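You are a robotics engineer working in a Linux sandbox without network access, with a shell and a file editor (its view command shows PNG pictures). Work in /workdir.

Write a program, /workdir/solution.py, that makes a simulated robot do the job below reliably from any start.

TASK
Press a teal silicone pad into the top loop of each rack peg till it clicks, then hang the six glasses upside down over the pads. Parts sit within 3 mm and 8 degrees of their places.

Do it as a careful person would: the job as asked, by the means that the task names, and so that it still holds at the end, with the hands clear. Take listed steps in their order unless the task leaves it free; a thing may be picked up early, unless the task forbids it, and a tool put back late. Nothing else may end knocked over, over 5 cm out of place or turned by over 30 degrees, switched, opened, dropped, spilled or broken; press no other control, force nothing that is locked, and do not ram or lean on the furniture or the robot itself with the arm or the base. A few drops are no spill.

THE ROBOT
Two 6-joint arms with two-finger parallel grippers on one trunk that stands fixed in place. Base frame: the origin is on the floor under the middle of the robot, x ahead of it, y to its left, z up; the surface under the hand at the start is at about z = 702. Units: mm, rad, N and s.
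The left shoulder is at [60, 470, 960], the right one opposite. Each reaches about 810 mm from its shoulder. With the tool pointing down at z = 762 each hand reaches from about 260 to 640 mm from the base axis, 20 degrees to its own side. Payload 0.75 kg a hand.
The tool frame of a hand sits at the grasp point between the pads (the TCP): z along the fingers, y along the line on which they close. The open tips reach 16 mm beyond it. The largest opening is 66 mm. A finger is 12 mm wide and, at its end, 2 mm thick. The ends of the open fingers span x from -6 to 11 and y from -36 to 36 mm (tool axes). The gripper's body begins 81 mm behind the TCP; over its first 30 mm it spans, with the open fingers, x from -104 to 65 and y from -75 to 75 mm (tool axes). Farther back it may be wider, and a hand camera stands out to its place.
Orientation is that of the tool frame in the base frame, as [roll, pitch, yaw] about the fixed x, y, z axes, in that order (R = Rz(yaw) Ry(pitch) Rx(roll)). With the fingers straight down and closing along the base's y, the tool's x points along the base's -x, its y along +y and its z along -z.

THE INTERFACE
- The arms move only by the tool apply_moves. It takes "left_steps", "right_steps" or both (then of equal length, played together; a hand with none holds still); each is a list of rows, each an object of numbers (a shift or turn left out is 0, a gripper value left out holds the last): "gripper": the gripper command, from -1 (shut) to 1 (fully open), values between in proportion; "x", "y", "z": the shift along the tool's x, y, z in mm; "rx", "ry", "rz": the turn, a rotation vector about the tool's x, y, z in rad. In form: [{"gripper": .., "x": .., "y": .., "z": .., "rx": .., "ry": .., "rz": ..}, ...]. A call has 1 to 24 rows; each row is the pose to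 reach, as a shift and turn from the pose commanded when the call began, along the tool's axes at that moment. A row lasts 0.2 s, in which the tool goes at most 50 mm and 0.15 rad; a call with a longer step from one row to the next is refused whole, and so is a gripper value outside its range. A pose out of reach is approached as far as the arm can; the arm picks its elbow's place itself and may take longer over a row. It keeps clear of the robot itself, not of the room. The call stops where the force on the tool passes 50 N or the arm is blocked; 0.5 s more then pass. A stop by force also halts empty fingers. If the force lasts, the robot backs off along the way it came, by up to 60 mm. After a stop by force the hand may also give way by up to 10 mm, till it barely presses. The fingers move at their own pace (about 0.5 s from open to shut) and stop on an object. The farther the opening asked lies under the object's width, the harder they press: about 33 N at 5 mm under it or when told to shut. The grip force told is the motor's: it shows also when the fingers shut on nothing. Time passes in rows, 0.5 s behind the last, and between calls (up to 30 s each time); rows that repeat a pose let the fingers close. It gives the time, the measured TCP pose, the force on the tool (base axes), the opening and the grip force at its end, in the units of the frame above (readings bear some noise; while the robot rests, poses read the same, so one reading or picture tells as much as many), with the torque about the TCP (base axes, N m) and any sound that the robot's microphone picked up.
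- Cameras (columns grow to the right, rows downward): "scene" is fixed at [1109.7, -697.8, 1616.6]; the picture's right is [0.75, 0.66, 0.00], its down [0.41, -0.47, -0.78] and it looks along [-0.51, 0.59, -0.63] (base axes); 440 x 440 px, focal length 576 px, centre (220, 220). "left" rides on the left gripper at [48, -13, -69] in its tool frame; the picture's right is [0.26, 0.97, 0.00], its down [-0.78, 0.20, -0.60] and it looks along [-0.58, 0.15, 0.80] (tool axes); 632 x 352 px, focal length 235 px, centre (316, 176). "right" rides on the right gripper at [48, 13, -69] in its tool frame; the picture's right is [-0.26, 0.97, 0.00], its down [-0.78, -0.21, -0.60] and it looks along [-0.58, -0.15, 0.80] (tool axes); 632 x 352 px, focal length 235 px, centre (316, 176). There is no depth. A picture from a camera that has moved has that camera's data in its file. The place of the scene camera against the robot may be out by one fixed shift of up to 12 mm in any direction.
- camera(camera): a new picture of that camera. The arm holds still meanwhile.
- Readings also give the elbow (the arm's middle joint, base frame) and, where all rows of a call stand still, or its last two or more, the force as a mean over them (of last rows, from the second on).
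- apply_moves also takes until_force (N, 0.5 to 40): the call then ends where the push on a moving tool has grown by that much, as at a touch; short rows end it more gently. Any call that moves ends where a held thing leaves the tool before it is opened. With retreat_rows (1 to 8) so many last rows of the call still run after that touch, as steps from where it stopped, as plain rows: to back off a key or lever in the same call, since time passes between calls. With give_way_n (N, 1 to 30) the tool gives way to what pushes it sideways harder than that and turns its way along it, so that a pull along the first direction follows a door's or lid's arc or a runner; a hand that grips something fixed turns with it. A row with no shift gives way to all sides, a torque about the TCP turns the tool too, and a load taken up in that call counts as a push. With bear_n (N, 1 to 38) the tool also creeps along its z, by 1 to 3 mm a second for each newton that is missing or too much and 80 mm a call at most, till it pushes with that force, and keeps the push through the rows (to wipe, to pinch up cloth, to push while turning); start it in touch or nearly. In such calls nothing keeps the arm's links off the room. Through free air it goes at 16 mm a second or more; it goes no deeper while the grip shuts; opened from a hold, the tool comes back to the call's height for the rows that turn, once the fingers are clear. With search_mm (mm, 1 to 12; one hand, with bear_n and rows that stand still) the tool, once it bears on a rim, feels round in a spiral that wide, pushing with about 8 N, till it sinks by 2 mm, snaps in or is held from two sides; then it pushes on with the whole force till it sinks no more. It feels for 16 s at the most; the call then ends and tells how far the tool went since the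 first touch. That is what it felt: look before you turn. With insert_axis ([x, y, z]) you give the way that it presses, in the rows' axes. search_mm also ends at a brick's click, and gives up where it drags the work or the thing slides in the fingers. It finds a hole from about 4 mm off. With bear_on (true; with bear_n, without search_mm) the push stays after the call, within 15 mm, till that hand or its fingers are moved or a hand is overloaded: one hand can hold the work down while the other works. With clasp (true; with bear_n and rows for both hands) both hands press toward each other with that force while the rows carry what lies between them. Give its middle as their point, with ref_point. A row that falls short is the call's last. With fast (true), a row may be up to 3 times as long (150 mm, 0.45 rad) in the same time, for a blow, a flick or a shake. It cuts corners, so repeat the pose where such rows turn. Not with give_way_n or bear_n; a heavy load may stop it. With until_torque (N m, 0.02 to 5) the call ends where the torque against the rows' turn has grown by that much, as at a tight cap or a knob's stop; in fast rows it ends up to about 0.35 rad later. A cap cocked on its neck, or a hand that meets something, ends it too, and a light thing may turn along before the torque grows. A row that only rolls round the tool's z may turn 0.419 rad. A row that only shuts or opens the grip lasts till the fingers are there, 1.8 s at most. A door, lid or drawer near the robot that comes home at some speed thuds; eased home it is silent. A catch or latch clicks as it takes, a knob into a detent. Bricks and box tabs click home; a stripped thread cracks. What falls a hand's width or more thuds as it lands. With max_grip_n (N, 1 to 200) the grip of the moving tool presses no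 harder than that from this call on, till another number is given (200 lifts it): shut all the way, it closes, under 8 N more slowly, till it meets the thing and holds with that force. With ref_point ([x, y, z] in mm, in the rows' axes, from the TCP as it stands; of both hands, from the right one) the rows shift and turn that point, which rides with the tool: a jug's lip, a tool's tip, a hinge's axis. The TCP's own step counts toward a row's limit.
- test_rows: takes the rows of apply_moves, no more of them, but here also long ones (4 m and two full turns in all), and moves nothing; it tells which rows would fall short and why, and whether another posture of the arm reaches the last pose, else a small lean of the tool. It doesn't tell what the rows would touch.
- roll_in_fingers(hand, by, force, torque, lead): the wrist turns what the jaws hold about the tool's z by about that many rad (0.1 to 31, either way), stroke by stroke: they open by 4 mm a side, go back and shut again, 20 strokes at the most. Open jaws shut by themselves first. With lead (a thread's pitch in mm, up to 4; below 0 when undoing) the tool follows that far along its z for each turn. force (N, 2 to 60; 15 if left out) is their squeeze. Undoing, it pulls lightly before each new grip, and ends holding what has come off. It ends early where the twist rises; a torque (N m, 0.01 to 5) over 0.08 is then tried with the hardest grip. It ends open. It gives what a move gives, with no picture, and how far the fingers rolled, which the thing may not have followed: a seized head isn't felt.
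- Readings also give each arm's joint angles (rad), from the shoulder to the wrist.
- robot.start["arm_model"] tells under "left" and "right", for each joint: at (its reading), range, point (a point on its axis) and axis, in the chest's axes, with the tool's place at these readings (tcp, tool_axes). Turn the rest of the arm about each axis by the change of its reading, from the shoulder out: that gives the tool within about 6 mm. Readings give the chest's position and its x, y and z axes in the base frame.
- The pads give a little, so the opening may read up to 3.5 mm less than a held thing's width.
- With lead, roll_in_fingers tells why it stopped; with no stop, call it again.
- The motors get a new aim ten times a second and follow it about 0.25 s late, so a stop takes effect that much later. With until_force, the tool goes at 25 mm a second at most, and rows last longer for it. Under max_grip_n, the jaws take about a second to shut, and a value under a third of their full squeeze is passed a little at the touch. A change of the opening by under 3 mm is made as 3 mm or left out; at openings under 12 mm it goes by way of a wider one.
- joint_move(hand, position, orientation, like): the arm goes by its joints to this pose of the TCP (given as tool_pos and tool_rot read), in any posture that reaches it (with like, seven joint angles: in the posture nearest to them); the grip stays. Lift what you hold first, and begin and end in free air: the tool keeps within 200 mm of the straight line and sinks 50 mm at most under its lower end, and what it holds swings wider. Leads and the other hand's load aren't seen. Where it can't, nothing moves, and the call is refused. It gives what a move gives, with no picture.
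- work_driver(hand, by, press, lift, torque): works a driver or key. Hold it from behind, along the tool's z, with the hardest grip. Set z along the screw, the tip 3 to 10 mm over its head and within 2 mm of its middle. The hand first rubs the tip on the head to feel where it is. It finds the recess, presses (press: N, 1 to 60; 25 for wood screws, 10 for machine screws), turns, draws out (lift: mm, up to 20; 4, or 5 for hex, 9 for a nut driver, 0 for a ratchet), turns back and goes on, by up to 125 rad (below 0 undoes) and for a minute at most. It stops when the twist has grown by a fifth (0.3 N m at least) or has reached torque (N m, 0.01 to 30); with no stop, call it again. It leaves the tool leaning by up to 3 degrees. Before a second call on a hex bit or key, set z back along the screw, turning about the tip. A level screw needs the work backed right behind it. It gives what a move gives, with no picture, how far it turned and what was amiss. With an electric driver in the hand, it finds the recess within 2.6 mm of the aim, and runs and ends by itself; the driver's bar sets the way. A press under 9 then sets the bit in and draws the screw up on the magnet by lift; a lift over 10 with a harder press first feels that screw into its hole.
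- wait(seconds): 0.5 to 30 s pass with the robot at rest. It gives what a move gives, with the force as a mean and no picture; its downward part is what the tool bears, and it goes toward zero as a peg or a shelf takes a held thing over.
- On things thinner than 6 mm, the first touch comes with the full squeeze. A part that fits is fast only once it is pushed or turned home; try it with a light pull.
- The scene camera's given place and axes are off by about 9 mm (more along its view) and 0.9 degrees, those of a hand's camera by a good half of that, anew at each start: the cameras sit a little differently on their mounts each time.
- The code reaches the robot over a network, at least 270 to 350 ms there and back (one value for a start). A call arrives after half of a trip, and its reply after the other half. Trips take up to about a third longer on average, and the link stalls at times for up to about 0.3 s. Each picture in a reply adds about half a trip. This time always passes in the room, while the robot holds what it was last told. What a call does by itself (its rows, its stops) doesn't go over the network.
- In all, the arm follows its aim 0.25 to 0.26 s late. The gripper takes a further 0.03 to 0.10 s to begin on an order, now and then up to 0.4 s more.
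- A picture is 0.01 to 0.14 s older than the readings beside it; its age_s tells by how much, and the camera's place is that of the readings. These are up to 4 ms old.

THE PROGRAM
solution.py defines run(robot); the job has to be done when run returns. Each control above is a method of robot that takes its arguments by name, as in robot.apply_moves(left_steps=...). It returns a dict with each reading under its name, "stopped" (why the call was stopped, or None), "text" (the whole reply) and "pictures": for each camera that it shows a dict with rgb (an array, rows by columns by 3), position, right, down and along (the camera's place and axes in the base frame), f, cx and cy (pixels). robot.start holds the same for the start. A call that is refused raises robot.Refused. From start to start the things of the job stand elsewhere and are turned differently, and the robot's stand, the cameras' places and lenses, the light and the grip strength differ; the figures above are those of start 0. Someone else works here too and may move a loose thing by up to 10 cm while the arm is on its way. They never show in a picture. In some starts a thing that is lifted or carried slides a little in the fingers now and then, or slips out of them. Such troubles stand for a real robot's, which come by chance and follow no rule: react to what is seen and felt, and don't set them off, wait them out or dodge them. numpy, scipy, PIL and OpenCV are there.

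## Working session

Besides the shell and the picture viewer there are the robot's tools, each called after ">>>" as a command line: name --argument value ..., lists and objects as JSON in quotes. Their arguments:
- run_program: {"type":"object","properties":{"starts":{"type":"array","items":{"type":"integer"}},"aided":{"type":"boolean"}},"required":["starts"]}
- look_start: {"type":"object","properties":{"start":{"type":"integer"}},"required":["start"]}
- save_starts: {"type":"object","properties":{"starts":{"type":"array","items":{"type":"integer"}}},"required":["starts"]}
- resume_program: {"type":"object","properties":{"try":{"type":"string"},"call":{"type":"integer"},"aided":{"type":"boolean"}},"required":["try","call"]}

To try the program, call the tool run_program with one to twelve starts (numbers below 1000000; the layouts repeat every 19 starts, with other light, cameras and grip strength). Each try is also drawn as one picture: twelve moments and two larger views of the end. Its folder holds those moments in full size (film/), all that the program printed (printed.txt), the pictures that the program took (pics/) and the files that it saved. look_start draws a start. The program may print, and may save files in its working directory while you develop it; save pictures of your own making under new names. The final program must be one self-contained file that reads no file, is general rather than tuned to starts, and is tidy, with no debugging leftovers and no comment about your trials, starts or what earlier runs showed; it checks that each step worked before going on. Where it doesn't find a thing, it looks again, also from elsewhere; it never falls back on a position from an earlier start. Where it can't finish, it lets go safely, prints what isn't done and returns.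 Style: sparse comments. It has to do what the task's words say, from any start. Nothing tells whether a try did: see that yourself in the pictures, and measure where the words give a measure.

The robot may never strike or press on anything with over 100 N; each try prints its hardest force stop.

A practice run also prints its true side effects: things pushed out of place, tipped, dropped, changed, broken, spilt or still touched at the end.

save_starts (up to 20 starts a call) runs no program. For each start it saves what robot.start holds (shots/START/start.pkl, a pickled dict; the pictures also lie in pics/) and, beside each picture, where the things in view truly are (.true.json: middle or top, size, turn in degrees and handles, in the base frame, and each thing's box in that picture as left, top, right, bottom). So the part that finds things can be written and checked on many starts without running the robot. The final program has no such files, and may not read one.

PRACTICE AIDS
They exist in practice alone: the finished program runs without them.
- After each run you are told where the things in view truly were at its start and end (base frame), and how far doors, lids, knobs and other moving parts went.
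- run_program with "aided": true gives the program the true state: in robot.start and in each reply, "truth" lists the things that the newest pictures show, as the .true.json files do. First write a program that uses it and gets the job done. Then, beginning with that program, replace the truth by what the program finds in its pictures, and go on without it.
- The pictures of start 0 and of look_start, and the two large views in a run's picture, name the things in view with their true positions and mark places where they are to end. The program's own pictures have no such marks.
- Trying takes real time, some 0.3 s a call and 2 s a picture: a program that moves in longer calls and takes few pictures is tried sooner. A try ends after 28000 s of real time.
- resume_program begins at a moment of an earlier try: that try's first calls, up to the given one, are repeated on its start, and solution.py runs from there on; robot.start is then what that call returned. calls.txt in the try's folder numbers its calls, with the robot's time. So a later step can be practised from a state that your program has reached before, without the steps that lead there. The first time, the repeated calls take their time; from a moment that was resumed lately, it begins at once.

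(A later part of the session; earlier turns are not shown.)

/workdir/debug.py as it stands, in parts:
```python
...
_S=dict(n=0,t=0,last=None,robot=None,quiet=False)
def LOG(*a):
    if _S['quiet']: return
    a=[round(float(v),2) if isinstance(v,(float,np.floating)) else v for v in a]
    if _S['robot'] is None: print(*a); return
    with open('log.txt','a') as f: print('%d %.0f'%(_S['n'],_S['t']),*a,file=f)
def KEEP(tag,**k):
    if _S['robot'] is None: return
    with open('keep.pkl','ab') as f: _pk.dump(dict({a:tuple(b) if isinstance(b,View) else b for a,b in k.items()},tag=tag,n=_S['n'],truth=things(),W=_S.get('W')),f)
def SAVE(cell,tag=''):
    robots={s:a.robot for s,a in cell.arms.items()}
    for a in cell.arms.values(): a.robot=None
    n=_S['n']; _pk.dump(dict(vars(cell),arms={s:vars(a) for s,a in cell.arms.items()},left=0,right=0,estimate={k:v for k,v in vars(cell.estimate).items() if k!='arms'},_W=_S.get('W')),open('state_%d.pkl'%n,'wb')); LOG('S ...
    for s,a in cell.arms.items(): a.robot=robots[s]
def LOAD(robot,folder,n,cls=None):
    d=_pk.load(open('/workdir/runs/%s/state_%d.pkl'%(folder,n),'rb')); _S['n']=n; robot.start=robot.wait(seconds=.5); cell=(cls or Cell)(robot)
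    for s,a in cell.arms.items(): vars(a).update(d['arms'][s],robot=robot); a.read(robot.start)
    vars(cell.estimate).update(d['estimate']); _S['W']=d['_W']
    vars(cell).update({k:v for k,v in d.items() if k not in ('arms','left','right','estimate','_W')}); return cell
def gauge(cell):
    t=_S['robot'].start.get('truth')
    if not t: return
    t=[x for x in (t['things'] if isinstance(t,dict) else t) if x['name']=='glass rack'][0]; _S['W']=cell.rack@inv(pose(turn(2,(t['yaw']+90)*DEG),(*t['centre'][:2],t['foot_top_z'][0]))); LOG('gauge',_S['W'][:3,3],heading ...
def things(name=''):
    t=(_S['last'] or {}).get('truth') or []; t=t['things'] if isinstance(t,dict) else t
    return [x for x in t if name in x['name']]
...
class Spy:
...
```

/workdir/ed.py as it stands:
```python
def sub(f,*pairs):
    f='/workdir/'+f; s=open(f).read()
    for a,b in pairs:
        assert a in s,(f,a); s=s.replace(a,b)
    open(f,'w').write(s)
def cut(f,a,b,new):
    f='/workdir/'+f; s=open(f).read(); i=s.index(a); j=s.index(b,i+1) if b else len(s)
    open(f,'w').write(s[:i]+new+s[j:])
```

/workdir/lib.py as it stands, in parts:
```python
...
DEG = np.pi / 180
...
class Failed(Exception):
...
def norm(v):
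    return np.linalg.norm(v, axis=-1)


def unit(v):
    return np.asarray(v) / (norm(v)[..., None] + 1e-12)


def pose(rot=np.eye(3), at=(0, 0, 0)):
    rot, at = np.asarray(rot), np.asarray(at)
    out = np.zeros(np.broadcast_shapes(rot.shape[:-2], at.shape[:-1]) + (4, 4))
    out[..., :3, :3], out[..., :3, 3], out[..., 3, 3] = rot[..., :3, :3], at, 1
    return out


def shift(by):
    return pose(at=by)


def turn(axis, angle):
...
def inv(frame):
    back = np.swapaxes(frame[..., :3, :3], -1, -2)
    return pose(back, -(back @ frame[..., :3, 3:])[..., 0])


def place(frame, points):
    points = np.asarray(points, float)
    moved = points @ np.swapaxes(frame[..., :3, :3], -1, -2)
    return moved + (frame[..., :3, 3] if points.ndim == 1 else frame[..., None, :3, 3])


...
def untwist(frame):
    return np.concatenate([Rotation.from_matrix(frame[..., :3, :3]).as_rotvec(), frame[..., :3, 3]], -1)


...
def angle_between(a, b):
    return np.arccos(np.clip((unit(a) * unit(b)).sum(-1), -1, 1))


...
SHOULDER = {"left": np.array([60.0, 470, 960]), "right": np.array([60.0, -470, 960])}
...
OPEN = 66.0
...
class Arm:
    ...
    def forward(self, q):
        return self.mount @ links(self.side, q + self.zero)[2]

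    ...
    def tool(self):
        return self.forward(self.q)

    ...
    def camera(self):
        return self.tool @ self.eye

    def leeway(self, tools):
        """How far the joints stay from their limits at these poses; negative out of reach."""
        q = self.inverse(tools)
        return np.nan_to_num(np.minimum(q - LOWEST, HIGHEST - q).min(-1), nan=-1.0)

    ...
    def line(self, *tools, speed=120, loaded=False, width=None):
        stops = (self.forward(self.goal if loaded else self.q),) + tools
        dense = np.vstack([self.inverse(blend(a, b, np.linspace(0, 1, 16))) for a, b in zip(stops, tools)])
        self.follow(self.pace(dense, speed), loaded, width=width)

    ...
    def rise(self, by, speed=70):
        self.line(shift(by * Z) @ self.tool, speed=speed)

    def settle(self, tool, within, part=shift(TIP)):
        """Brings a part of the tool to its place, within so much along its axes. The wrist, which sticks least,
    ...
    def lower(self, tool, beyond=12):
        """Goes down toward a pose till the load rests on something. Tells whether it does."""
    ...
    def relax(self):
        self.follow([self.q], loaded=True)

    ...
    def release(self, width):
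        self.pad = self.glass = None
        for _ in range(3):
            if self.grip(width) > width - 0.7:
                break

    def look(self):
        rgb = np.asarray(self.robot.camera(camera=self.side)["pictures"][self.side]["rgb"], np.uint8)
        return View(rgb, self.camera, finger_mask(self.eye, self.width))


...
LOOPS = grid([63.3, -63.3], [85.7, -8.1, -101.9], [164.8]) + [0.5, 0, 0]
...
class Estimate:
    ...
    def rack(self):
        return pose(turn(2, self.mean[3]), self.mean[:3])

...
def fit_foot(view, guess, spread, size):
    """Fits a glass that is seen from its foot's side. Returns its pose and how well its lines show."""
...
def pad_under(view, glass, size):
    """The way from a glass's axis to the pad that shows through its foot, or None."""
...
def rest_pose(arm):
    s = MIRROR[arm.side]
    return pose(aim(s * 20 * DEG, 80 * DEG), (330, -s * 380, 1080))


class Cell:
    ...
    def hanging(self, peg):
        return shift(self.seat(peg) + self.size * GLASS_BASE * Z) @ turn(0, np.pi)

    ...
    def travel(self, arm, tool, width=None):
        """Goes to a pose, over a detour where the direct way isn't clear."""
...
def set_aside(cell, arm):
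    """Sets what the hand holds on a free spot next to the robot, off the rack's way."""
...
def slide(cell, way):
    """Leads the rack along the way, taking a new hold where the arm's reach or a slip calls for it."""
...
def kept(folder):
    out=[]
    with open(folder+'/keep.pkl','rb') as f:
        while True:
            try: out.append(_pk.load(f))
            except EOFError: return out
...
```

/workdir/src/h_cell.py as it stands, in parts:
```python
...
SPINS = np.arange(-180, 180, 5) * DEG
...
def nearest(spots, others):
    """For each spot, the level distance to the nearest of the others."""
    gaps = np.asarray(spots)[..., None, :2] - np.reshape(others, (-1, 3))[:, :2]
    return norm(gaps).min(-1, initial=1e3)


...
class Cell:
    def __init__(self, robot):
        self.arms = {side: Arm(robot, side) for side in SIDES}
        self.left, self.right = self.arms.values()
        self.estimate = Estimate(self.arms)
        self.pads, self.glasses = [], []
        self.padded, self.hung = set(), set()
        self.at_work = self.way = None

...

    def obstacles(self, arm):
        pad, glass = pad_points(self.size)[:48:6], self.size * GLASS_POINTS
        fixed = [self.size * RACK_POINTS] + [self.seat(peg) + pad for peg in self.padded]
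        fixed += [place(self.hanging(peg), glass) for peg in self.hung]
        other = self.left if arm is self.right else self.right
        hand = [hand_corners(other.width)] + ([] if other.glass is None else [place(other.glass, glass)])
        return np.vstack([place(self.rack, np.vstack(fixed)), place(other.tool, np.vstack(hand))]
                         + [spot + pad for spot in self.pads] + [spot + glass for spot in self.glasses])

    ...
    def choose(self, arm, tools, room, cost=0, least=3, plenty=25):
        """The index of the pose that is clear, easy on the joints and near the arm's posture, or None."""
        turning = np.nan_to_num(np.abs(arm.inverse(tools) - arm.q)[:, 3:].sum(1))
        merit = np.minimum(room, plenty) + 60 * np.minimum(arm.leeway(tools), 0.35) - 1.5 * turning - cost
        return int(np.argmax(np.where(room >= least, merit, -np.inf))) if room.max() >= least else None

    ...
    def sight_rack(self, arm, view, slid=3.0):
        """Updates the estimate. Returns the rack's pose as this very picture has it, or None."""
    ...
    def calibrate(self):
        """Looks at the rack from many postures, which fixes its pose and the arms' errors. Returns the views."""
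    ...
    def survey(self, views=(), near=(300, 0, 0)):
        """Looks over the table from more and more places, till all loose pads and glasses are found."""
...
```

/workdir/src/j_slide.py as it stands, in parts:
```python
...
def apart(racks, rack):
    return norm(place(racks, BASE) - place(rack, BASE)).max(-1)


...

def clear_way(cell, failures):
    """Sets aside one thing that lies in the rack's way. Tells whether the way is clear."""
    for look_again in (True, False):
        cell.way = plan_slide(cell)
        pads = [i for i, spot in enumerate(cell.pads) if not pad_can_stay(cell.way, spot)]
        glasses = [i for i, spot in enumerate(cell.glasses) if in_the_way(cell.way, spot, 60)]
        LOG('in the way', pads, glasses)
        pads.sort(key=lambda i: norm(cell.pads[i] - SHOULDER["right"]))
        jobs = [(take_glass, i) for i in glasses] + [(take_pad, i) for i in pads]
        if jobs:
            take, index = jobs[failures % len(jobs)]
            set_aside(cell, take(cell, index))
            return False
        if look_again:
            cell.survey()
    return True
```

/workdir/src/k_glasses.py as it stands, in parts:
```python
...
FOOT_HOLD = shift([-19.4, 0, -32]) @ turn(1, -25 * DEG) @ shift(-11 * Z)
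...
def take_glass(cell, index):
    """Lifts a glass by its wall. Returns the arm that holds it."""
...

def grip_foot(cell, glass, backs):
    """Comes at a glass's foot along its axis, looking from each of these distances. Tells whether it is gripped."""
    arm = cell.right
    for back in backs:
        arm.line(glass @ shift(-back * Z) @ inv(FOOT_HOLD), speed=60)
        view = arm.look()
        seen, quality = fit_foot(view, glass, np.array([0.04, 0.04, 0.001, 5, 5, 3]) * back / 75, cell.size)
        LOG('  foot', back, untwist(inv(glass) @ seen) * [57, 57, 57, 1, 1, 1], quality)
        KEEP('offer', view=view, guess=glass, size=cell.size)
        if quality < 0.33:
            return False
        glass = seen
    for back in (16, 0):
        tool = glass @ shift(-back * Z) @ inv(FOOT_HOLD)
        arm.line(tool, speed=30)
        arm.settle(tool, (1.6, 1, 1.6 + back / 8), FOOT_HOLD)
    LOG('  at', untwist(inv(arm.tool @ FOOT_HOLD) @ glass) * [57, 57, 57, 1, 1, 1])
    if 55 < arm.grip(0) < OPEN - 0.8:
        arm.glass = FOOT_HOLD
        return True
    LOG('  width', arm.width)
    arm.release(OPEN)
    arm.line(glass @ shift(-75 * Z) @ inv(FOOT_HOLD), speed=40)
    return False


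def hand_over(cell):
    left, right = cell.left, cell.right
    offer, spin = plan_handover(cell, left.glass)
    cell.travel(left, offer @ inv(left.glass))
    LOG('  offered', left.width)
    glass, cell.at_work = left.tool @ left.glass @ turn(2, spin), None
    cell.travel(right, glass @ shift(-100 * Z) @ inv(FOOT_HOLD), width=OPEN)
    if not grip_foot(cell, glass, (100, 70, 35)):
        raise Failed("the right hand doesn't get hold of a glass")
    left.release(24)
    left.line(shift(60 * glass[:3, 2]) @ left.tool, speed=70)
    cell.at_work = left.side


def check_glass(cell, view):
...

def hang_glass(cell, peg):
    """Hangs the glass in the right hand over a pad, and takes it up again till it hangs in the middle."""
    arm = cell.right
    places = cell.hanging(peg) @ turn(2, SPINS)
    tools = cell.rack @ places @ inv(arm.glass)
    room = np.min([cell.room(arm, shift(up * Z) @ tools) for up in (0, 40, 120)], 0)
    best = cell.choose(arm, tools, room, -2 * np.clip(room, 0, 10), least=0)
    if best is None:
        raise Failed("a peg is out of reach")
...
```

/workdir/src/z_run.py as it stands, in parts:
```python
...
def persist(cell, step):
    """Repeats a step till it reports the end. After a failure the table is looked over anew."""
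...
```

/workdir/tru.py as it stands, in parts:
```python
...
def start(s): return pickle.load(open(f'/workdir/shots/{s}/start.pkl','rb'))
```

```bash
cd /workdir && cat debug.py build.py ed.py L t/e9.py
```

```text
import pickle as _pk, os as _os
np.set_printoptions(precision=2,suppress=True,linewidth=200)
_S=dict(n=0,t=0,last=None,robot=None,quiet=False)
def LOG(*a):
    if _S['quiet']: return
    a=[round(float(v),2) if isinstance(v,(float,np.floating)) else v for v in a]
    if _S['robot'] is None: print(*a); return
    with open('log.txt','a') as f: print('%d %.0f'%(_S['n'],_S['t']),*a,file=f)
def KEEP(tag,**k):
    if _S['robot'] is None: return
    with open('keep.pkl','ab') as f: _pk.dump(dict({a:tuple(b) if isinstance(b,View) else b for a,b in k.items()},tag=tag,n=_S['n'],truth=things(),W=_S.get('W')),f)
def SAVE(cell,tag=''):
    robots={s:a.robot for s,a in cell.arms.items()}
    for a in cell.arms.values(): a.robot=None
    n=_S['n']; _pk.dump(dict(vars(cell),arms={s:vars(a) for s,a in cell.arms.items()},left=0,right=0,estimate={k:v for k,v in vars(cell.estimate).items() if k!='arms'},_W=_S.get('W')),open('state_%d.pkl'%n,'wb')); LOG('SAVED',n,tag)
    for s,a in cell.arms.items(): a.robot=robots[s]
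def LOAD(robot,folder,n,cls=None):
    d=_pk.load(open('/workdir/runs/%s/state_%d.pkl'%(folder,n),'rb')); _S['n']=n; robot.start=robot.wait(seconds=.5); cell=(cls or Cell)(robot)
    for s,a in cell.arms.items(): vars(a).update(d['arms'][s],robot=robot); a.read(robot.start)
    vars(cell.estimate).update(d['estimate']); _S['W']=d['_W']
    vars(cell).update({k:v for k,v in d.items() if k not in ('arms','left','right','estimate','_W')}); return cell
def gauge(cell):
    t=_S['robot'].start.get('truth')
    if not t: return
    t=[x for x in (t['things'] if isinstance(t,dict) else t) if x['name']=='glass rack'][0]; _S['W']=cell.rack@inv(pose(turn(2,(t['yaw']+90)*DEG),(*t['centre'][:2],t['foot_top_z'][0]))); LOG('gauge',_S['W'][:3,3],heading_of(_S['W'][:3,0])/DEG,'size',t['size'][0]/2.62)
def things(name=''):
    t=(_S['last'] or {}).get('truth') or []; t=t['things'] if isinstance(t,dict) else t
    return [x for x in t if name in x['name']]
def TRUE(name,near,tag=''):
    L=things(name)
    if L:
        W=_S.get('W',np.eye(4)); t=min(L,key=lambda t:norm(place(W,t['centre'])-near)); LOG('  true',tag,name,t['centre'],'est-true',near-place(W,t['centre']),'tilt',t['tilt'],'yaw',t.get('yaw')); return t
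def kept(folder):
    out=[]
    with open(folder+'/keep.pkl','rb') as f:
        while True:
            try: out.append(_pk.load(f))
            except EOFError: return out
class Spy:
    def __init__(s,r): s._r=r; s.start=r.start; s.Refused=r.Refused; _S['robot']=s; _S['last']=r.start
    def __getattr__(s,k):
        def f(**kw):
            _S['n']+=1; r=getattr(s._r,k)(**kw); _S['t']=r.get('time',_S['t'])
            if r.get('pictures'): _S['last']=r
            if k=='apply_moves' and _S.get('trace'):
                with open('trace.pkl','ab') as f: _pk.dump((_S['n'],kw,{a:b for a,b in r.items() if a not in('pictures','truth','text')}),f)
            if r.get('stopped') or r.get('heard'): LOG('  !',r.get('stopped'),r.get('heard'))
            for key in r:
                if 'reach' in key: LOG('  !',key,r[key])
            return r
        return f
if 'run' in globals():
    _run=run
    def run(robot): _run(Spy(robot))
VERBOSE=False
def draw(rgb,uv,box=None,k=2,gamma=.7,r=1.):
    x0,y0,x1,y1=box or (0,0,rgb.shape[1],rgb.shape[0])
    im=cv2.warpAffine((255*(rgb/255.)**gamma).astype(np.uint8),np.array([[k,0,(.5-x0)*k-.5],[0,k,(.5-y0)*k-.5]],float),(int((x1-x0)*k),int((y1-y0)*k)),flags=cv2.INTER_CUBIC)
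    for U,c in zip(uv if isinstance(uv,list) else [uv],((255,0,0),(0,255,0),(0,120,255),(255,255,0))):
        for u in U.reshape(-1,2): cv2.circle(im,tuple(np.round(((u-[x0,y0]+.5)*k-.5)*16).clip(-99999,99999).astype(int).tolist()),int(16*r),c,-1,cv2.LINE_AA,4)
    return im
"""build.py [test.py]: joins src/*.py (and a test) into solution.py; 'final' strips the LOG lines"""
import glob,sys,re
final='final' in sys.argv
parts=[open(f).read().rstrip('\n') for f in sorted(glob.glob('/workdir/src/*.py'))]
txt='\n\n\n'.join(parts)+'\n'
if final:
    txt=''.join(l for l in txt.splitlines(True) if not re.match(r'\s*(LOG|KEEP|TRUE|SAVE)\(',l))
else:
    txt+='\n\n'+open('/workdir/debug.py').read()
    open('/workdir/lib.py','w').write(txt)
    for a in sys.argv[1:]: txt+='\n\n'+open(a).read()
open('/workdir/solution.py','w').write(txt)
compile(txt,'solution.py','exec')
def sub(f,*pairs):
    f='/workdir/'+f; s=open(f).read()
    for a,b in pairs:
        assert a in s,(f,a); s=s.replace(a,b)
    open(f,'w').write(s)
def cut(f,a,b,new):
    f='/workdir/'+f; s=open(f).read(); i=s.index(a); j=s.index(b,i+1) if b else len(s)
    open(f,'w').write(s[:i]+new+s[j:])
#!/bin/bash
# L [run-prefix] : log without sightings
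d=$(ls -d /workdir/runs/${1}* | tail -1); echo $d; grep -v ' sight \|SAVED' $d/log.txt | sed 's/  */ /g; s/\[ /[/g; s/array//g' | cut -c1-170; tail -3 $d/printed.txt
def run(robot):
    robot=Spy(robot); c=LOAD(robot,'045_start0',516)
    persist(c,hang_next_glass); SAVE(c); slide(c,c.way[::-1]); c.travel(c.right,rest_pose(c.right))
```

View /workdir/start0/pics/000_scene.png

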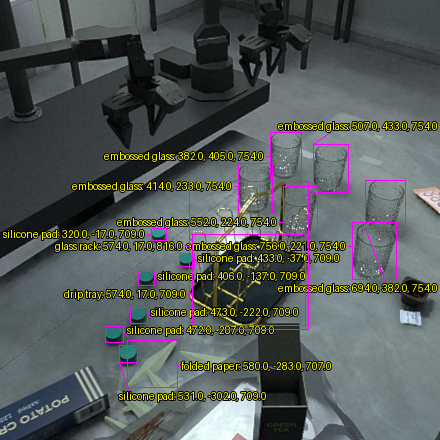

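```bash
cd /workdir && ./L 046 | tail -60; ls runs/046_start0 runs/046_start0/film; cat runs/046_start0/printed.txt | tail -40
```

```text
/workdir/runs/046_start0
517 1100 detour 0.03
522 1114 glass [753. 223. 700.98] [(([3. , 0.75, 0.08]), 0.39), (([-73.5 , 89.25, 0.08]), 0.16)] lean 50.12
522 1114 true embossed [756.0, 221.0, 754.0] est-true [2.19 -1.89 -0.92] tilt 0 yaw -162.0
530 1130 pinch 7.8
530 1130 handover 300.0 60.0 430.0 110.0 15.0 0.45 [0.5 -0.01 1.66 1.36 1.6 0.11] [0.89 0.71 1.09 1.91 1.58 -0.1 ]
533 1142 offered 7.1
537 1149 foot 100 [5.07 -1.79 -0. 13.54 -2.27 -3.37] 0.58
539 1152 foot 70 [-0.82 -4.05 0. 0.79 0.29 2.44] 0.49
541 1155 foot 35 [-2.51 -2. 0.02 -3.02 -0.64 4. ] 0.38
550 1171 at [0.17 0.01 -0.08 0.77 -0.65 0.44]
551 1173 width 65.5
553 1178 FAILED the right hand doesn't get hold of a glass
553 1178 aside [267. 144. 701.06]
569 1220 survey 3 pads [] glasses [[274.0, 142.0]]
572 1227 glass [274.5 142. 701.06] [(([-0.75, -0.75, 0. ]), 0.54)] lean 4.01
572 1227 true embossed [274.0, 140.0, 754.0] est-true [1.1 1.43 -0.92] tilt 0 yaw 35.0
577 1238 pinch 3.4
577 1238 handover 300.0 60.0 430.0 110.0 30.0 0.4 [0.9 -0.33 1.69 0.35 0.86 -2.01] [0.9 0.75 1.07 1.98 1.62 -0.58]
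579 1245 offered 3.4
583 1253 foot 100 [-2.63 0.54 -0. -2.09 -1.69 0.93] 0.55
585 1256 foot 70 [0.3 -0.15 0. 0.24 0.04 -0.23] 0.56
587 1258 foot 35 [-0.1 -0.33 0. 0.09 0. -0.53] 0.58
590 1265 at [-0.3 -0.28 0.37 -1.16 -0.14 0.14]
593 1271 hang 5 20.0 6.18 0.71
595 1278 detour 0.06
598 1287 held [0.47 -1.01 0.02 0.36 0.26 0.04] 0.59 62.6
601 1295 down [2.07 0.35 2.19] -3.0 [-2. -1.5 14.6]
602 1295 held [0.71 -1.59 0.02 0.07 0.28 -0.24] 0.58 62.6
602 1295 under 0.46
602 1295 off [-2.24 -0.29 -0.02]
609 1306 hung [0.17 0.03 0.2 ] [-1.2 0.43 -0.54] [0.32 0.12] 0.52 off [-0.53 1.55 0. ]
612 1313 at [0.17 -0.28 -0.25 -0.46 -0.26 -0.37]
614 1315 held [0.18 -0.95 0.01 0.79 0.19 -0.67] 0.56 63.4
622 1327 hung [-0.19 0.12 0.69] [-0.63 -0.01 0.04] [-0.68 -0.58] 0.49 off [1.48 -0.25 -0.02]
623 1330 slide: off 381.06 [388.63 -226.7 ] -27.47
623 1330 hold -20.0 10.0 90.0 10.43 15
623 1330 detour 0.0
630 1344 lag [0. 0. 0.18 4.97 -14.29 -0.15] tilt [-0.45 0.67] 6.0 [-10.7 -14.6 7.1]
630 1344 true glass rack [442.0, -159.0, 816.0] est-true [-3.94 0.18 -0.65] tilt 0 yaw -117.0
630 1344 true tray [441.0, -160.0, 709.0] est-true [-2.95 1.19 -0.15] tilt 0 yaw -117.0
632 1349 lag [0. 0. -1.94 12.66 -18.35 -0.15] tilt None 5.8 [-13.4 -16. 5.9]
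632 1349 true glass rack [499.0, -74.0, 816.0] est-true [-0.57 -4.06 -0.65] tilt 0 yaw -112.0
632 1349 true tray [498.0, -76.0, 709.0] est-true [0.41 -2.05 -0.15] tilt 0 yaw -112.0
636 1356 slide: off 184.63 [496.96 -74.17] -21.44
636 1356 hold -20.0 10.0 90.0 10.42 6
643 1367 lag [0. 0. -1.89 14.56 -16.79 -0.15] tilt None 6.5 [-12.9 -17.8 4.8]
643 1367 true glass rack [523.0, -37.0, 816.0] est-true [-1.09 -4.73 -0.65] tilt 0 yaw -109.0
643 1367 true tray [522.0, -38.0, 709.0] est-true [-0.1 -3.72 -0.15] tilt 0 yaw -109.0
647 1374 slide: off 131.94 [523.85 -33.68] -18.71
647 1374 hold -20.0 10.0 90.0 10.41 3
654 1388 lag [0. 0. -1.29 6.14 -13.77 -0.15] tilt [0.05 1.27] 6.0 [-18.3 -15.6 0.7]
654 1388 true glass rack [580.0, 4.0, 816.0] est-true [1.31 -0.17 -0.65] tilt 0 yaw -86.0
654 1388 true tray [580.0, 4.0, 709.0] est-true [1.31 -0.17 -0.15] tilt 0 yaw -87.0
658 1394 slide: off 18.51 [580.91 4. ] 4.99
runs/046_start0:
calls.txt
film
film.png
keep.pkl
log.txt
pics
printed.txt
solution.py
state_517.pkl
state_569.pkl
state_623.pkl

runs/046_start0/film:
00_600s.png
01_634s.png
02_708s.png
03_749s.png
04_834s.png
05_878s.png
06_977s.png
07_1030s.png
08_1146s.png
09_1210s.png
10_1344s.png
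11_1399s.png
```

```bash
cd /workdir && cat >> src/k_glasses.py <<'EOF'


def inspect_glass(cell, peg):
    """A hung glass's pose and the way from its axis to its pad, from the steepest view that a hand can get."""
    for away, side in itertools.product((40, 80, 120, 170), ("right", "left")):
        arm, glass = cell.arms[side], cell.rack @ cell.hanging(peg)
        foot = glass[:3, 3]
        view = cell.view(arm, foot + away * unit((SHOULDER[side] - foot) * [1, 1, 0]) + 150 * Z, foot)
        if view:
            seen, quality = fit_foot(view, glass, (0.02, 0.02, 0.001, 3, 3, 2), cell.size)
            off = pad_under(view, seen, cell.size)
            LOG('  inspect', peg, side, away, quality, (seen[:3, 3] - glass[:3, 3]) @ cell.rack[:3, :3], seen[:2, 2] / DEG, 'off', None if off is None else off @ cell.rack[:3, :2])
            KEEP('hung', view=view, guess=glass, size=cell.size, spread=(0.02, 0.02, 0.001, 3, 3, 2))
            if quality > 0.33 and off is not None:
                return seen, off
    return None, None
EOF
cat >> debug.py <<'EOF'
def CHECK(tag=''):
    r=_S['robot']
    if r is None or not (r.start.get('truth') or (_S['last'] or {}).get('truth')): return
    r.camera(camera='scene')
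    G,P,R=things('embossed'),things('silicone'),things('glass rack')
    if not R: return
    F=pose(turn(2,(R[0]['yaw']+90)*DEG),R[0]['centre']); out=[]
    for k in range(6):
        at=place(F,LOOPS[k]*R[0]['size'][0]/262)
        g=min(G,key=lambda t:norm((t['centre']-at)[:2])) if G else None; p=min(P,key=lambda t:norm((t['centre']-at)[:2])) if P else None
        out.append('%d: g%s t%s p%s'%(k,((g['centre']-at)@F[:3,:2]).round(1),g['tilt'],((p['centre']-at)@F[:3,:2]).round(1) if p else None))
    LOG('CHECK',tag,R[0]['centre'],R[0]['yaw'],' | '.join(out[:3])); LOG('CHECK   ',' | '.join(out[3:]))
EOF
sed -i 's/(LOG|KEEP|TRUE|SAVE)/(LOG|KEEP|TRUE|SAVE|CHECK)/' build.py
cat > t/e10.py <<'EOF'
def run(robot):
    robot=Spy(robot); c=LOAD(robot,'046_start0',623)
    c.right.look(); CHECK('before')
    for peg in range(6): inspect_glass(c,peg)
    SAVE(c); slide(c,c.way[::-1]); CHECK('after')
    for peg in range(6): inspect_glass(c,peg)
    c.travel(c.right,rest_pose(c.right))
EOF
python build.py t/e10.py
```

```text
(no output)
```

>>> resume_program --try "046_start0" --call 623 --aided true

```text
start 0: the program ran to its end; ended at 1443 s after 60 calls; force stops 0; side effects: none; picture: runs/047_start0/film.png
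truly, at the start (base frame, mm): embossed glass middle [382.0, 405.0, 754.0], turned -75.0 degrees; embossed glass middle [507.0, 433.0, 754.0], turned -70.0 degrees; embossed glass middle [414.0, 233.0, 754.0], turned -18.0 degrees; embossed glass middle [552.0, 224.0, 754.0], turned 31.0 degrees; embossed glass middle [694.0, 382.0, 754.0], turned 76.0 degrees; embossed glass middle [756.0, 221.0, 754.0], turned -162.0 degrees; silicone pad middle [433.0, -37.0, 709.0], turned 77.0 degrees; silicone pad middle [472.0, -287.0, 709.0], turned -97.0 degrees; silicone pad middle [320.0, -17.0, 709.0], turned -104.0 degrees; silicone pad middle [406.0, -137.0, 709.0], turned 27.0 degrees; silicone pad middle [473.0, -222.0, 709.0], turned 86.0 degrees; silicone pad middle [531.0, -302.0, 709.0], turned -85.0 degrees; glass rack middle [574.0, 17.0, 816.0], turned -85.0 degrees; drip tray middle [574.0, 17.0, 709.0], turned -85.0 degrees; folded paper middle [580.0, -283.0, 707.0], its own corners [[577.0, -220.0, 714.0], [576.0, -346.0, 702.0], [583.0, -346.0, 702.0], [583.0, -220.0, 714.0]], 100% lying open
truly, at the end (base frame, mm): embossed glass middle [649.0, 3.0, 836.0], turned -110.0 degrees; embossed glass middle [641.0, 95.0, 836.0], turned -80.0 degrees; embossed glass middle [515.0, -8.0, 836.0], turned -22.0 degrees; embossed glass middle [656.0, -88.0, 836.0], turned 148.0 degrees; embossed glass middle [514.0, 88.0, 836.0], turned 40.0 degrees; embossed glass middle [522.0, -100.0, 836.0], turned -110.0 degrees; crisp box middle [517.0, -528.0, 724.0], turned -106.0 degrees
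truly, parts that move: bottle flip cap turns from 0 (shut) to 150 (open) degrees: 138.2 at the start, 138.2 to 138.2 on the way, 138.2 at the end; tea box flap turns from 0 (shut) to 160 (open) degrees: 147.8 at the start, 147.8 to 147.8 on the way, 147.8 at the end
```

```bash
cd /workdir && ./L
```

```text
/workdir/runs/047_start0
626 1332 CHECK before [388.0, -229.0, 816.0] -118.0 0: g[2.5 -1.7] t180 pNone | 1: g[3.5 -1.4] t180 pNone | 2: g[4. 2.] t180 pNone
626 1332 CHECK 3: g[2. 0.9] t180 pNone | 4: g[-3.6 -1.2] t180 pNone | 5: g[-4. -0.4] t180 pNone
626 1332 detour 0.05
628 1336 inspect 0 right 40 0.49 [4.01 0.18 0.11] [-1.04 -0.05] off [-3.12 1.46]
628 1336 detour 0.02
630 1339 inspect 1 right 40 0.52 [3.85 -0.03 0.76] [-0.55 -0.27] off [-3.55 0.16]
632 1342 inspect 2 right 40 0.47 [3.28 2.13 1.3 ] [-0.07 0.13] off [-4.1 -1.22]
634 1346 inspect 3 right 40 0.52 [2.7 3.27 0.82] [-0.43 -0.25] off [-3.33 -0.6 ]
636 1349 inspect 4 right 40 0.58 [-3.7 -0.08 3.02] [0.02 -0.24] off [1.96 1.19]
638 1352 inspect 5 right 40 0.57 [-4.19 0.09 4. ] [-0.19 0.59] off [1.75 0.88]
638 1352 slide: off 381.06 [388.63 -226.7 ] -27.47
638 1352 hold -20.0 10.0 90.0 10.43 15
645 1365 lag [0. 0. -0.45 7.81 -4.92 0.31] tilt [0.44 0.94] 6.1 [-10.8 -13.6 10.2]
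645 1365 true glass rack [446.0, -154.0, 816.0] est-true [-1.16 2.26 -0.19] tilt 0 yaw -117.0
645 1365 true tray [445.0, -155.0, 709.0] est-true [-0.17 3.27 0.31] tilt 0 yaw -117.0
647 1370 lag [0. 0. -1.62 13.82 -18. 0.31] tilt None 6.1 [-13.1 -17.2 6.7]
647 1370 true glass rack [502.0, -70.0, 816.0] est-true [-2.33 -8.18 -0.19] tilt 0 yaw -112.0
647 1370 true tray [501.0, -71.0, 709.0] est-true [-1.34 -7.17 0.31] tilt 0 yaw -112.0
651 1377 slide: off 179.69 [499.59 -70.41] -21.22
651 1377 hold -20.0 10.0 90.0 10.48 5
659 1392 lag [0. 0. -1.4 6.56 -10.08 0.27] tilt [0.03 0.37] 6.1 [-16.7 -15.6 1.2]
659 1392 true glass rack [581.0, 7.0, 816.0] est-true [0.41 0.54 -0.23] tilt 0 yaw -86.0
659 1392 true tray [581.0, 7.0, 709.0] est-true [0.41 0.54 0.27] tilt 0 yaw -87.0
663 1399 slide: off 13.67 [580.48 9.75] 4.86
664 1399 CHECK after [581.0, 7.0, 816.0] -86.0 0: g[2.2 -2.1] t180 pNone | 1: g[3.8 -0.6] t180 pNone | 2: g[4.4 1.9] t180 pNone
664 1399 CHECK 3: g[1.6 -0.2] t180 pNone | 4: g[-4.1 -2.3] t180 pNone | 5: g[-3.5 -0.7] t180 pNone
668 1410 inspect 0 left 40 0.51 [4.61 -2.91 0.5 ] [-1.01 -0.12] off [-2.97 2.45]
673 1423 inspect 1 right 80 0.52 [3.91 -1.63 1.51] [-0.84 0.6 ] off [-3.9 1.03]
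675 1426 inspect 2 right 40 0.48 [4.17 2.43 0. ] [-0.44 0.36] off [-4.16 -1.61]
675 1426 detour 0.0
677 1430 inspect 3 right 40 0.56 [2.69 1.49 2.23] [0.22 -0.29] off [-3.5 0.52]
679 1433 inspect 4 right 40 0.54 [-3.41 -0.94 -0.13] [1.3 1.7] off [1.84 1.14]
681 1436 inspect 5 right 40 0.58 [-3.03 0.96 0.94] [-1. 0.16] off [1.57 0.17]
```

```bash
cd /workdir && cat > t/hist.py <<'EOF'
import sys,glob; sys.path.insert(0,'/workdir')
from lib import *
for pre in sys.argv[1:]:
    last=None
    for k in kept(sorted(glob.glob('runs/%s*'%pre))[-1]):
        G=[t for t in k['truth'] if 'embossed' in t['name'] and 825<t['centre'][2]<850 and t['tilt']>170]
        R=[t for t in k['truth'] if 'glass rack' in t['name']]
        s=' '.join('%d,%d,%d'%(*t['centre'][:2],t['yaw']) for t in G)
        if G: print(k['n'],k['tag'],'R',[(*map(int,t['centre'][:2]),int(t['yaw'])) for t in R],s)
EOF
python t/hist.py 045 046; ./L 045 | grep 'hang\|hung\|off'
```

```text
327 ingrip R [(388, -229, -118)] 439,-265,-145
335 hung R [(388, -229, -118)] 439,-269,-146
342 ingrip R [(388, -229, -118)] 439,-270,-146
349 hung R [(388, -229, -118)] 441,-268,-147
353 over R [(388, -229, -118)] 441,-268,-147
363 offer R [(388, -229, -118)] 441,-268,-147
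365 offer R [(388, -229, -118)] 441,-268,-147
367 offer R [] 441,-268,-147
379 ingrip R [(388, -229, -118)] 441,-268,-147
383 ingrip R [(388, -229, -118)] 441,-268,-147 330,-204,-50
390 hung R [(388, -229, -118)] 441,-268,-147 325,-206,-51
395 over R [(388, -229, -118)] 441,-268,-147 325,-206,-51
405 offer R [(388, -229, -118)] 441,-268,-147 325,-206,-51
407 offer R [(388, -229, -118)] 441,-268,-147 325,-206,-51
409 offer R [] 441,-268,-147 325,-206,-51
420 ingrip R [(388, -229, -118)] 441,-268,-147 325,-206,-51
424 ingrip R [(388, -229, -118)] 441,-268,-147 487,-181,-110 325,-206,-51
431 hung R [(388, -229, -118)] 441,-268,-147 484,-184,-109 325,-206,-51
435 over R [(388, -229, -118)] 441,-268,-147 484,-184,-109 325,-206,-51
445 offer R [(388, -229, -118)] 441,-268,-147 484,-184,-109 325,-206,-51
447 offer R [(388, -229, -118)] 441,-268,-147 484,-184,-109 325,-206,-51
449 offer R [] 441,-268,-147 484,-184,-109 325,-206,-51
460 ingrip R [(388, -229, -118)] 441,-268,-147 484,-184,-109 325,-206,-51
465 ingrip R [(388, -229, -118)] 441,-268,-147 484,-184,-109 325,-206,-51 399,-348,122
475 hung R [(388, -229, -118)] 441,-268,-147 484,-184,-109 325,-206,-51 398,-349,122
479 over R [(388, -229, -118)] 441,-268,-147 484,-184,-109 325,-206,-51 397,-348,122
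490 offer R [(388, -229, -118)] 441,-268,-147 484,-184,-109 325,-206,-51 397,-348,122
492 offer R [(388, -229, -118)] 441,-268,-147 484,-184,-109 325,-206,-51 397,-348,122
494 offer R [(388, -229, -118)] 441,-268,-147 484,-184,-109 325,-206,-51 397,-348,122
505 ingrip R [(388, -229, -118)] 441,-268,-147 484,-184,-109 325,-206,-51 397,-348,122
509 ingrip R [(388, -229, -118)] 441,-268,-147 484,-184,-109 325,-206,-51 397,-348,122 373,-125,15
515 hung R [(388, -229, -118)] 441,-268,-147 484,-184,-109 325,-206,-51 397,-348,122 371,-122,14
520 over R [] 441,-268,-147 484,-184,-109 325,-206,-51 397,-348,122 371,-122,14
522 over R [] 441,-268,-147 484,-184,-109 325,-206,-51 397,-348,122 371,-122,14
524 over R [] 441,-268,-147 484,-184,-109 325,-206,-51 397,-348,122 371,-122,14
534 over R [] 441,-268,-147 484,-184,-109 325,-206,-51 397,-348,122 371,-122,14
536 over R [] 441,-268,-147 484,-184,-109 325,-206,-51 397,-348,122 371,-122,14
538 over R [] 441,-268,-147 484,-184,-109 325,-206,-51 397,-348,122 371,-122,14
548 over R [] 441,-268,-147 484,-184,-109 325,-206,-51 397,-348,122 371,-122,14
550 over R [] 441,-268,-147 484,-184,-109 325,-206,-51 397,-348,122 371,-122,14
552 over R [] 441,-268,-147 484,-184,-109 325,-206,-51 397,-348,122 371,-122,14
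562 over R [] 441,-268,-147 484,-184,-109 325,-206,-51 397,-348,122 371,-122,14
564 over R [] 441,-268,-147 484,-184,-109 325,-206,-51 397,-348,122 371,-122,14
566 over R [] 441,-268,-147 484,-184,-109 325,-206,-51 397,-348,122 371,-122,14
576 over R [] 441,-268,-147 484,-184,-109 325,-206,-51 397,-348,122 371,-122,14
578 over R [] 441,-268,-147 484,-184,-109 325,-206,-51 397,-348,122 371,-122,14
580 over R [] 441,-268,-147 484,-184,-109 325,-206,-51 397,-348,122 371,-122,14
590 over R [] 441,-268,-147 484,-184,-109 325,-206,-51 397,-348,122 371,-122,14
592 over R [] 441,-268,-147 484,-184,-109 325,-206,-51 397,-348,122 371,-122,14
594 over R [] 441,-268,-147 484,-184,-109 325,-206,-51 397,-348,122 371,-122,14
604 over R [] 441,-268,-147 484,-184,-109 325,-206,-51 397,-348,122 371,-122,14
606 over R [] 441,-268,-147 484,-184,-109 325,-206,-51 397,-348,122 371,-122,14
608 over R [] 441,-268,-147 484,-184,-109 325,-206,-51 397,-348,122 371,-122,14
522 over R [] 443,-269,-142 486,-186,-112 325,-206,-54 401,-349,115 375,-124,7
537 offer R [(388, -229, -118)] 443,-269,-142 486,-186,-112 325,-206,-54 401,-349,115 375,-124,7
539 offer R [] 443,-269,-142 486,-186,-112 325,-206,-54 401,-349,115 375,-124,7
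541 offer R [] 443,-269,-142 486,-186,-112 325,-206,-54 401,-349,115 375,-124,7
572 over R [(388, -229, -118)] 443,-269,-142 486,-186,-112 325,-206,-54 401,-349,115 375,-124,7
583 offer R [(388, -229, -118)] 443,-269,-142 486,-186,-112 325,-206,-54 401,-349,115 375,-124,7
585 offer R [(388, -229, -118)] 443,-269,-142 486,-186,-112 325,-206,-54 401,-349,115 375,-124,7
587 offer R [] 443,-269,-142 486,-186,-112 325,-206,-54 401,-349,115 375,-124,7
598 ingrip R [(388, -229, -118)] 443,-269,-142 486,-186,-112 325,-206,-54 401,-349,115 375,-124,7
602 ingrip R [(388, -229, -118)] 443,-269,-142 486,-186,-112 325,-206,-54 401,-349,115 375,-124,7 287,-289,-141
609 hung R [(388, -229, -118)] 443,-269,-142 487,-186,-112 325,-206,-54 401,-349,115 375,-124,7 284,-290,-142
614 ingrip R [(388, -229, -118)] 443,-269,-142 487,-186,-112 325,-206,-54 401,-349,115 375,-124,7 283,-291,-142
622 hung R [(388, -229, -118)] 443,-269,-142 487,-186,-112 325,-206,-54 401,-349,115 375,-124,7 282,-288,-142
305 630 offered 2.6
318 655 hang 1 -180.0 19.18 0.68
327 680 off [0.2 -1.54 0. ]
335 694 hung [-0.36 -0.55 -0.59] [0.44 -2.58 1.06] [-0.38 -0.06] 0.54 off [1.13 1.97 -0.01]
349 718 hung [0.36 0.58 0.26] [0.53 -1.17 0.05] [-0.39 0.08] 0.55 off [-0.61 0.72 0.01]
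359 744 offered 3.2
374 772 hang 4 0.0 18.76 0.68
383 796 off [-3.3 -2.03 -0.03]
390 807 hung [-0.6 0.16 0.14] [-1.17 0.28 0.94] [0.4 0.05] 0.55 off [1.4 -0. 0.01]
401 839 offered 3.6
415 865 hang 0 -160.0 6.18 0.49
424 890 off [-1.86 -0.96 -0.03]
431 901 hung [0.25 0.28 0.41] [0.1 -1.07 -0.47] [-0.3 -0.07] 0.5 off [1.04 0.19 -0.01]
441 930 offered 3.6
455 956 hang 2 150.0 6.41 0.83
465 983 off [-2.99 -1.36 -0. ]
475 999 hung [0.51 0.22 0.49] [0.89 -0.83 0.37] [0.03 0.58] 0.53 off [-1.27 0.16 0. ]
486 1032 offered 3.2
500 1059 hang 3 -20.0 6.18 0.65
509 1085 off [-1.53 1.9 -0.01]
515 1094 hung [-0.31 0.11 -0.2 ] [-1.11 0.45 0.86] [0.15 -0.12] 0.51 off [0.76 -0.1 0. ]
```

```bash
cd /workdir && cat > /tmp/e.py <<'EOF'
import sys; sys.path.insert(0,'/workdir')
from ed import *
cut('src/k_glasses.py','def grip_foot','    for back in (16, 0):','''def find_foot(cell, glass):
    """Comes at a glass's foot along its axis, looking as it goes. Returns the glass's pose."""
    arm = cell.right
    for back in (100, 70, 70, 35, 35, 35):
        arm.line(glass @ shift(-back * Z) @ inv(FOOT_HOLD), speed=60)
        view = arm.look()
        seen, quality = fit_foot(view, glass, np.array([0.05, 0.05, 0.001, 5, 5, 3]) * back / 75, cell.size)
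        change = untwist(inv(glass) @ seen)
        LOG('  foot', back, change * [57, 57, 57, 1, 1, 1], quality)
        KEEP('offer', view=view, guess=glass, size=cell.size)
        if quality < 0.33:
            break
        glass = seen
        if back == 35 and quality > 0.4 and norm(change * [60, 60, 60, 1, 1, 0.6]) < 2.5:
            return glass
    arm.line(glass @ shift(-100 * Z) @ inv(FOOT_HOLD), speed=60)
    raise Failed("a glass's foot isn't made out")


def grip_foot(cell, glass):
    """Tells whether the right hand has got hold of the glass."""
    arm = cell.right
''')
sub('src/k_glasses.py',('''    if not grip_foot(cell, glass, (100, 70, 35)):''','''    if not grip_foot(cell, find_foot(cell, glass)):'''))
cut('src/k_glasses.py','def hang_glass',None,'''def go_over_peg(cell, peg, hold, height):
    """Brings the right hand over a peg. Returns how the glass will hang, in the rack's frame."""
    arm = cell.right
    places = cell.hanging(peg) @ turn(2, SPINS)
    tools, points = cell.rack @ places @ inv(hold), cell.obstacles(arm, but=peg)
    room = np.min([cell.room(arm, shift(up * Z) @ tools, points=points) for up in (0, 40, 120)], 0)
    best = cell.choose(arm, tools, room, -2 * np.clip(room, 0, 10), least=0)
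    if best is None:
        raise Failed("a peg is out of reach")
    LOG('hang', peg, SPINS[best] / DEG, room[best], arm.leeway(tools[best]))
    cell.travel(arm, shift(height * Z) @ tools[best], width=OPEN if arm.glass is None else None)
    return places[best]


def let_go_at(cell, glass):
    arm = cell.right
    arm.rise(3, speed=20)
    arm.settle(shift(1.8 * Z) @ glass @ inv(arm.glass), (0.6, 0.6, 1), arm.glass)
    LOG('  drop', (arm.tool @ arm.glass - glass)[:3, 3])
    arm.release(OPEN)
    arm.rise(35, speed=40)


def centre_glass(cell, peg, glass, limits):
    """From just above a hung glass, takes it up again and again till it is no farther off its pad than the limit."""
    arm = cell.right
    for limit in limits + (np.inf,):
        view = arm.look()
        KEEP('hung', view=view, guess=glass, size=cell.size, spread=(0.02, 0.02, 0.001, 2, 2, 2))
        seen, quality = fit_foot(view, glass, (0.02, 0.02, 0.001, 2, 2, 2), cell.size)
        off = pad_under(view, seen, cell.size) if quality > 0.3 else None
        LOG('  hung', seen[:3, 3] - glass[:3, 3], seen[:2, 2] / DEG, quality, 'off', None if off is None else off @ seen[:3, :2])
        CHECK(peg, seen, off)
        cell.hung[peg] = np.inf if off is None else norm(off)
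        if off is None or norm(off) < limit or not grip_foot(cell, seen):
            break
        check_glass(cell, arm.look())
        glass = pose(glass, seen[:3, 3] + off)
        let_go_at(cell, glass)
    arm.rise(45)


def hang_glass(cell, peg):
    """Hangs the glass in the right hand over a pad."""
    arm = cell.right
    hanging = go_over_peg(cell, peg, arm.glass, 120)
    view = arm.look()
    check_glass(cell, view)
    rack = cell.sight_rack(arm, view)
    goal = (cell.rack if rack is None else rack) @ hanging
    arm.lower(goal @ inv(arm.glass))
    LOG('  down', (arm.tool @ arm.glass)[:3, 3] - goal[:3, 3], (arm.forward(arm.goal) @ arm.glass)[2, 3] - goal[2, 3], arm.force)
    view = arm.look()
    glass = check_glass(cell, view)
    off = pad_under(view, glass, cell.size)
    LOG('  off', off)
    arm.relax()
    if off is None:
        arm.rise(120)
        raise Failed("no pad shows under a glass")
    goal = pose(goal, glass[:3, 3] + off)
    cell.hung[peg] = np.inf
    let_go_at(cell, goal)
    centre_glass(cell, peg, goal, (1.4, 1.5, 1.7, 1.9, 2.1))


def hang_next_glass(cell, failures):
    free = [peg for peg in (1, 4, 0, 2, 3, 5) if peg not in cell.hung]
    if free and cell.right.glass is None:
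        if not cell.glasses:
            raise Failed("a glass wasn't found")
        arm = take_glass(cell, np.argsort(nearest(cell.glasses, SHOULDER["left"]))[failures % len(cell.glasses)])
        if angle_between(arm.tool[:3, 2], -Z) > 24 * DEG:
            return set_aside(cell, arm)
        hand_over(cell)
    if free:
        hang_glass(cell, free[0])
    return not free


def recheck_glasses(cell, failures):
    for peg in sorted(cell.hung):
        hanging = go_over_peg(cell, peg, FOOT_HOLD, 80)
        cell.sight_rack(cell.right, cell.right.look())
        cell.right.line(shift(35 * Z) @ cell.rack @ hanging @ inv(FOOT_HOLD), speed=60)
        centre_glass(cell, peg, cell.rack @ hanging, (2.0, 2.0, 2.2, 2.5))
    return True
''')
sub('src/h_cell.py',('''        self.padded, self.hung = set(), set()
''','''        self.padded, self.hung = set(), {}  # pegs with a pad; pegs with a glass, and by how much it is off
'''),('def obstacles(self, arm):','def obstacles(self, arm, but=None):'),('for peg in self.hung]','for peg in self.hung if peg != but]'))
cut('src/z_run.py','def run',None,'''def fill_rack(cell):
    views = cell.calibrate()
    LOG(gauge(cell))
    cell.survey(views)
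    for step in (clear_way, bring_rack, fit_next_pad, hang_next_glass, recheck_glasses):
        persist(cell, step)


def park(cell):
    for arm in cell.arms.values():
        cell.travel(arm, rest_pose(arm))


def run(robot):
    cell = Cell(robot)
    for stage in (fill_rack, empty_hands, lambda cell: persist(cell, return_rack), park):
        try:
            stage(cell)
        except (Failed, robot.Refused) as reason:
            print("Gave up a step:", reason)
    LOG('END', cell.hung)
    FINAL()
    missing = {"pads aren't in": 6 - len(cell.padded), "glasses aren't hung": 6 - len(cell.hung),
               "glasses may hang off the middle of their pads": sum(off > 3 for off in cell.hung.values())}
    for what, count in missing.items():
        if count:
            print(f"Not done: {count} {what}")
    if cell.way is not None and apart(cell.way[0], cell.rack) > 40:
        print("Not done: the rack isn't back in its place")
''')
sub('src/j_slide.py',('''def clear_way''','''def bring_rack(cell, failures):
    return slide(cell, cell.way)


def return_rack(cell, failures):
    return cell.way is None or slide(cell, cell.way[::-1])


def clear_way'''))
cut('debug.py','def CHECK',None,'''def CHECK(peg,seen,off):
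    G=things('embossed'); W=_S.get('W')
    if not G or W is None or not _S.get('pads'): return
    g=min(G,key=lambda t:norm((place(W,t['centre'])-seen[:3,3])[:2])); p=min(_S['pads'][::-1],key=lambda p:round(norm(np.subtract(p,g['centre'])[:2])/30))
    d=(W[:3,:3]@np.subtract(p,g['centre'])*[1,1,0])@seen[:3,:2]
    LOG('  TRUEOFF',peg,d,'err',None if off is None else off@seen[:3,:2]-d,'tilt',g['tilt'],'rack',[(*t['centre'][:2],t['yaw']) for t in things('glass rack')])
def FINAL():
    pass
''')
sub('debug.py',("""            if r.get('pictures'): _S['last']=r
""","""            if r.get('pictures'):
                _S['last']=r; _S['pads']=(_S.get('pads',[])+[t['centre'] for t in things('silicone') if t['centre'][2]>850])
"""))
sub('build.py',('CHECK)','CHECK|FINAL)'))
EOF
python /tmp/e.py && python build.py
```

```text
(no output)
```

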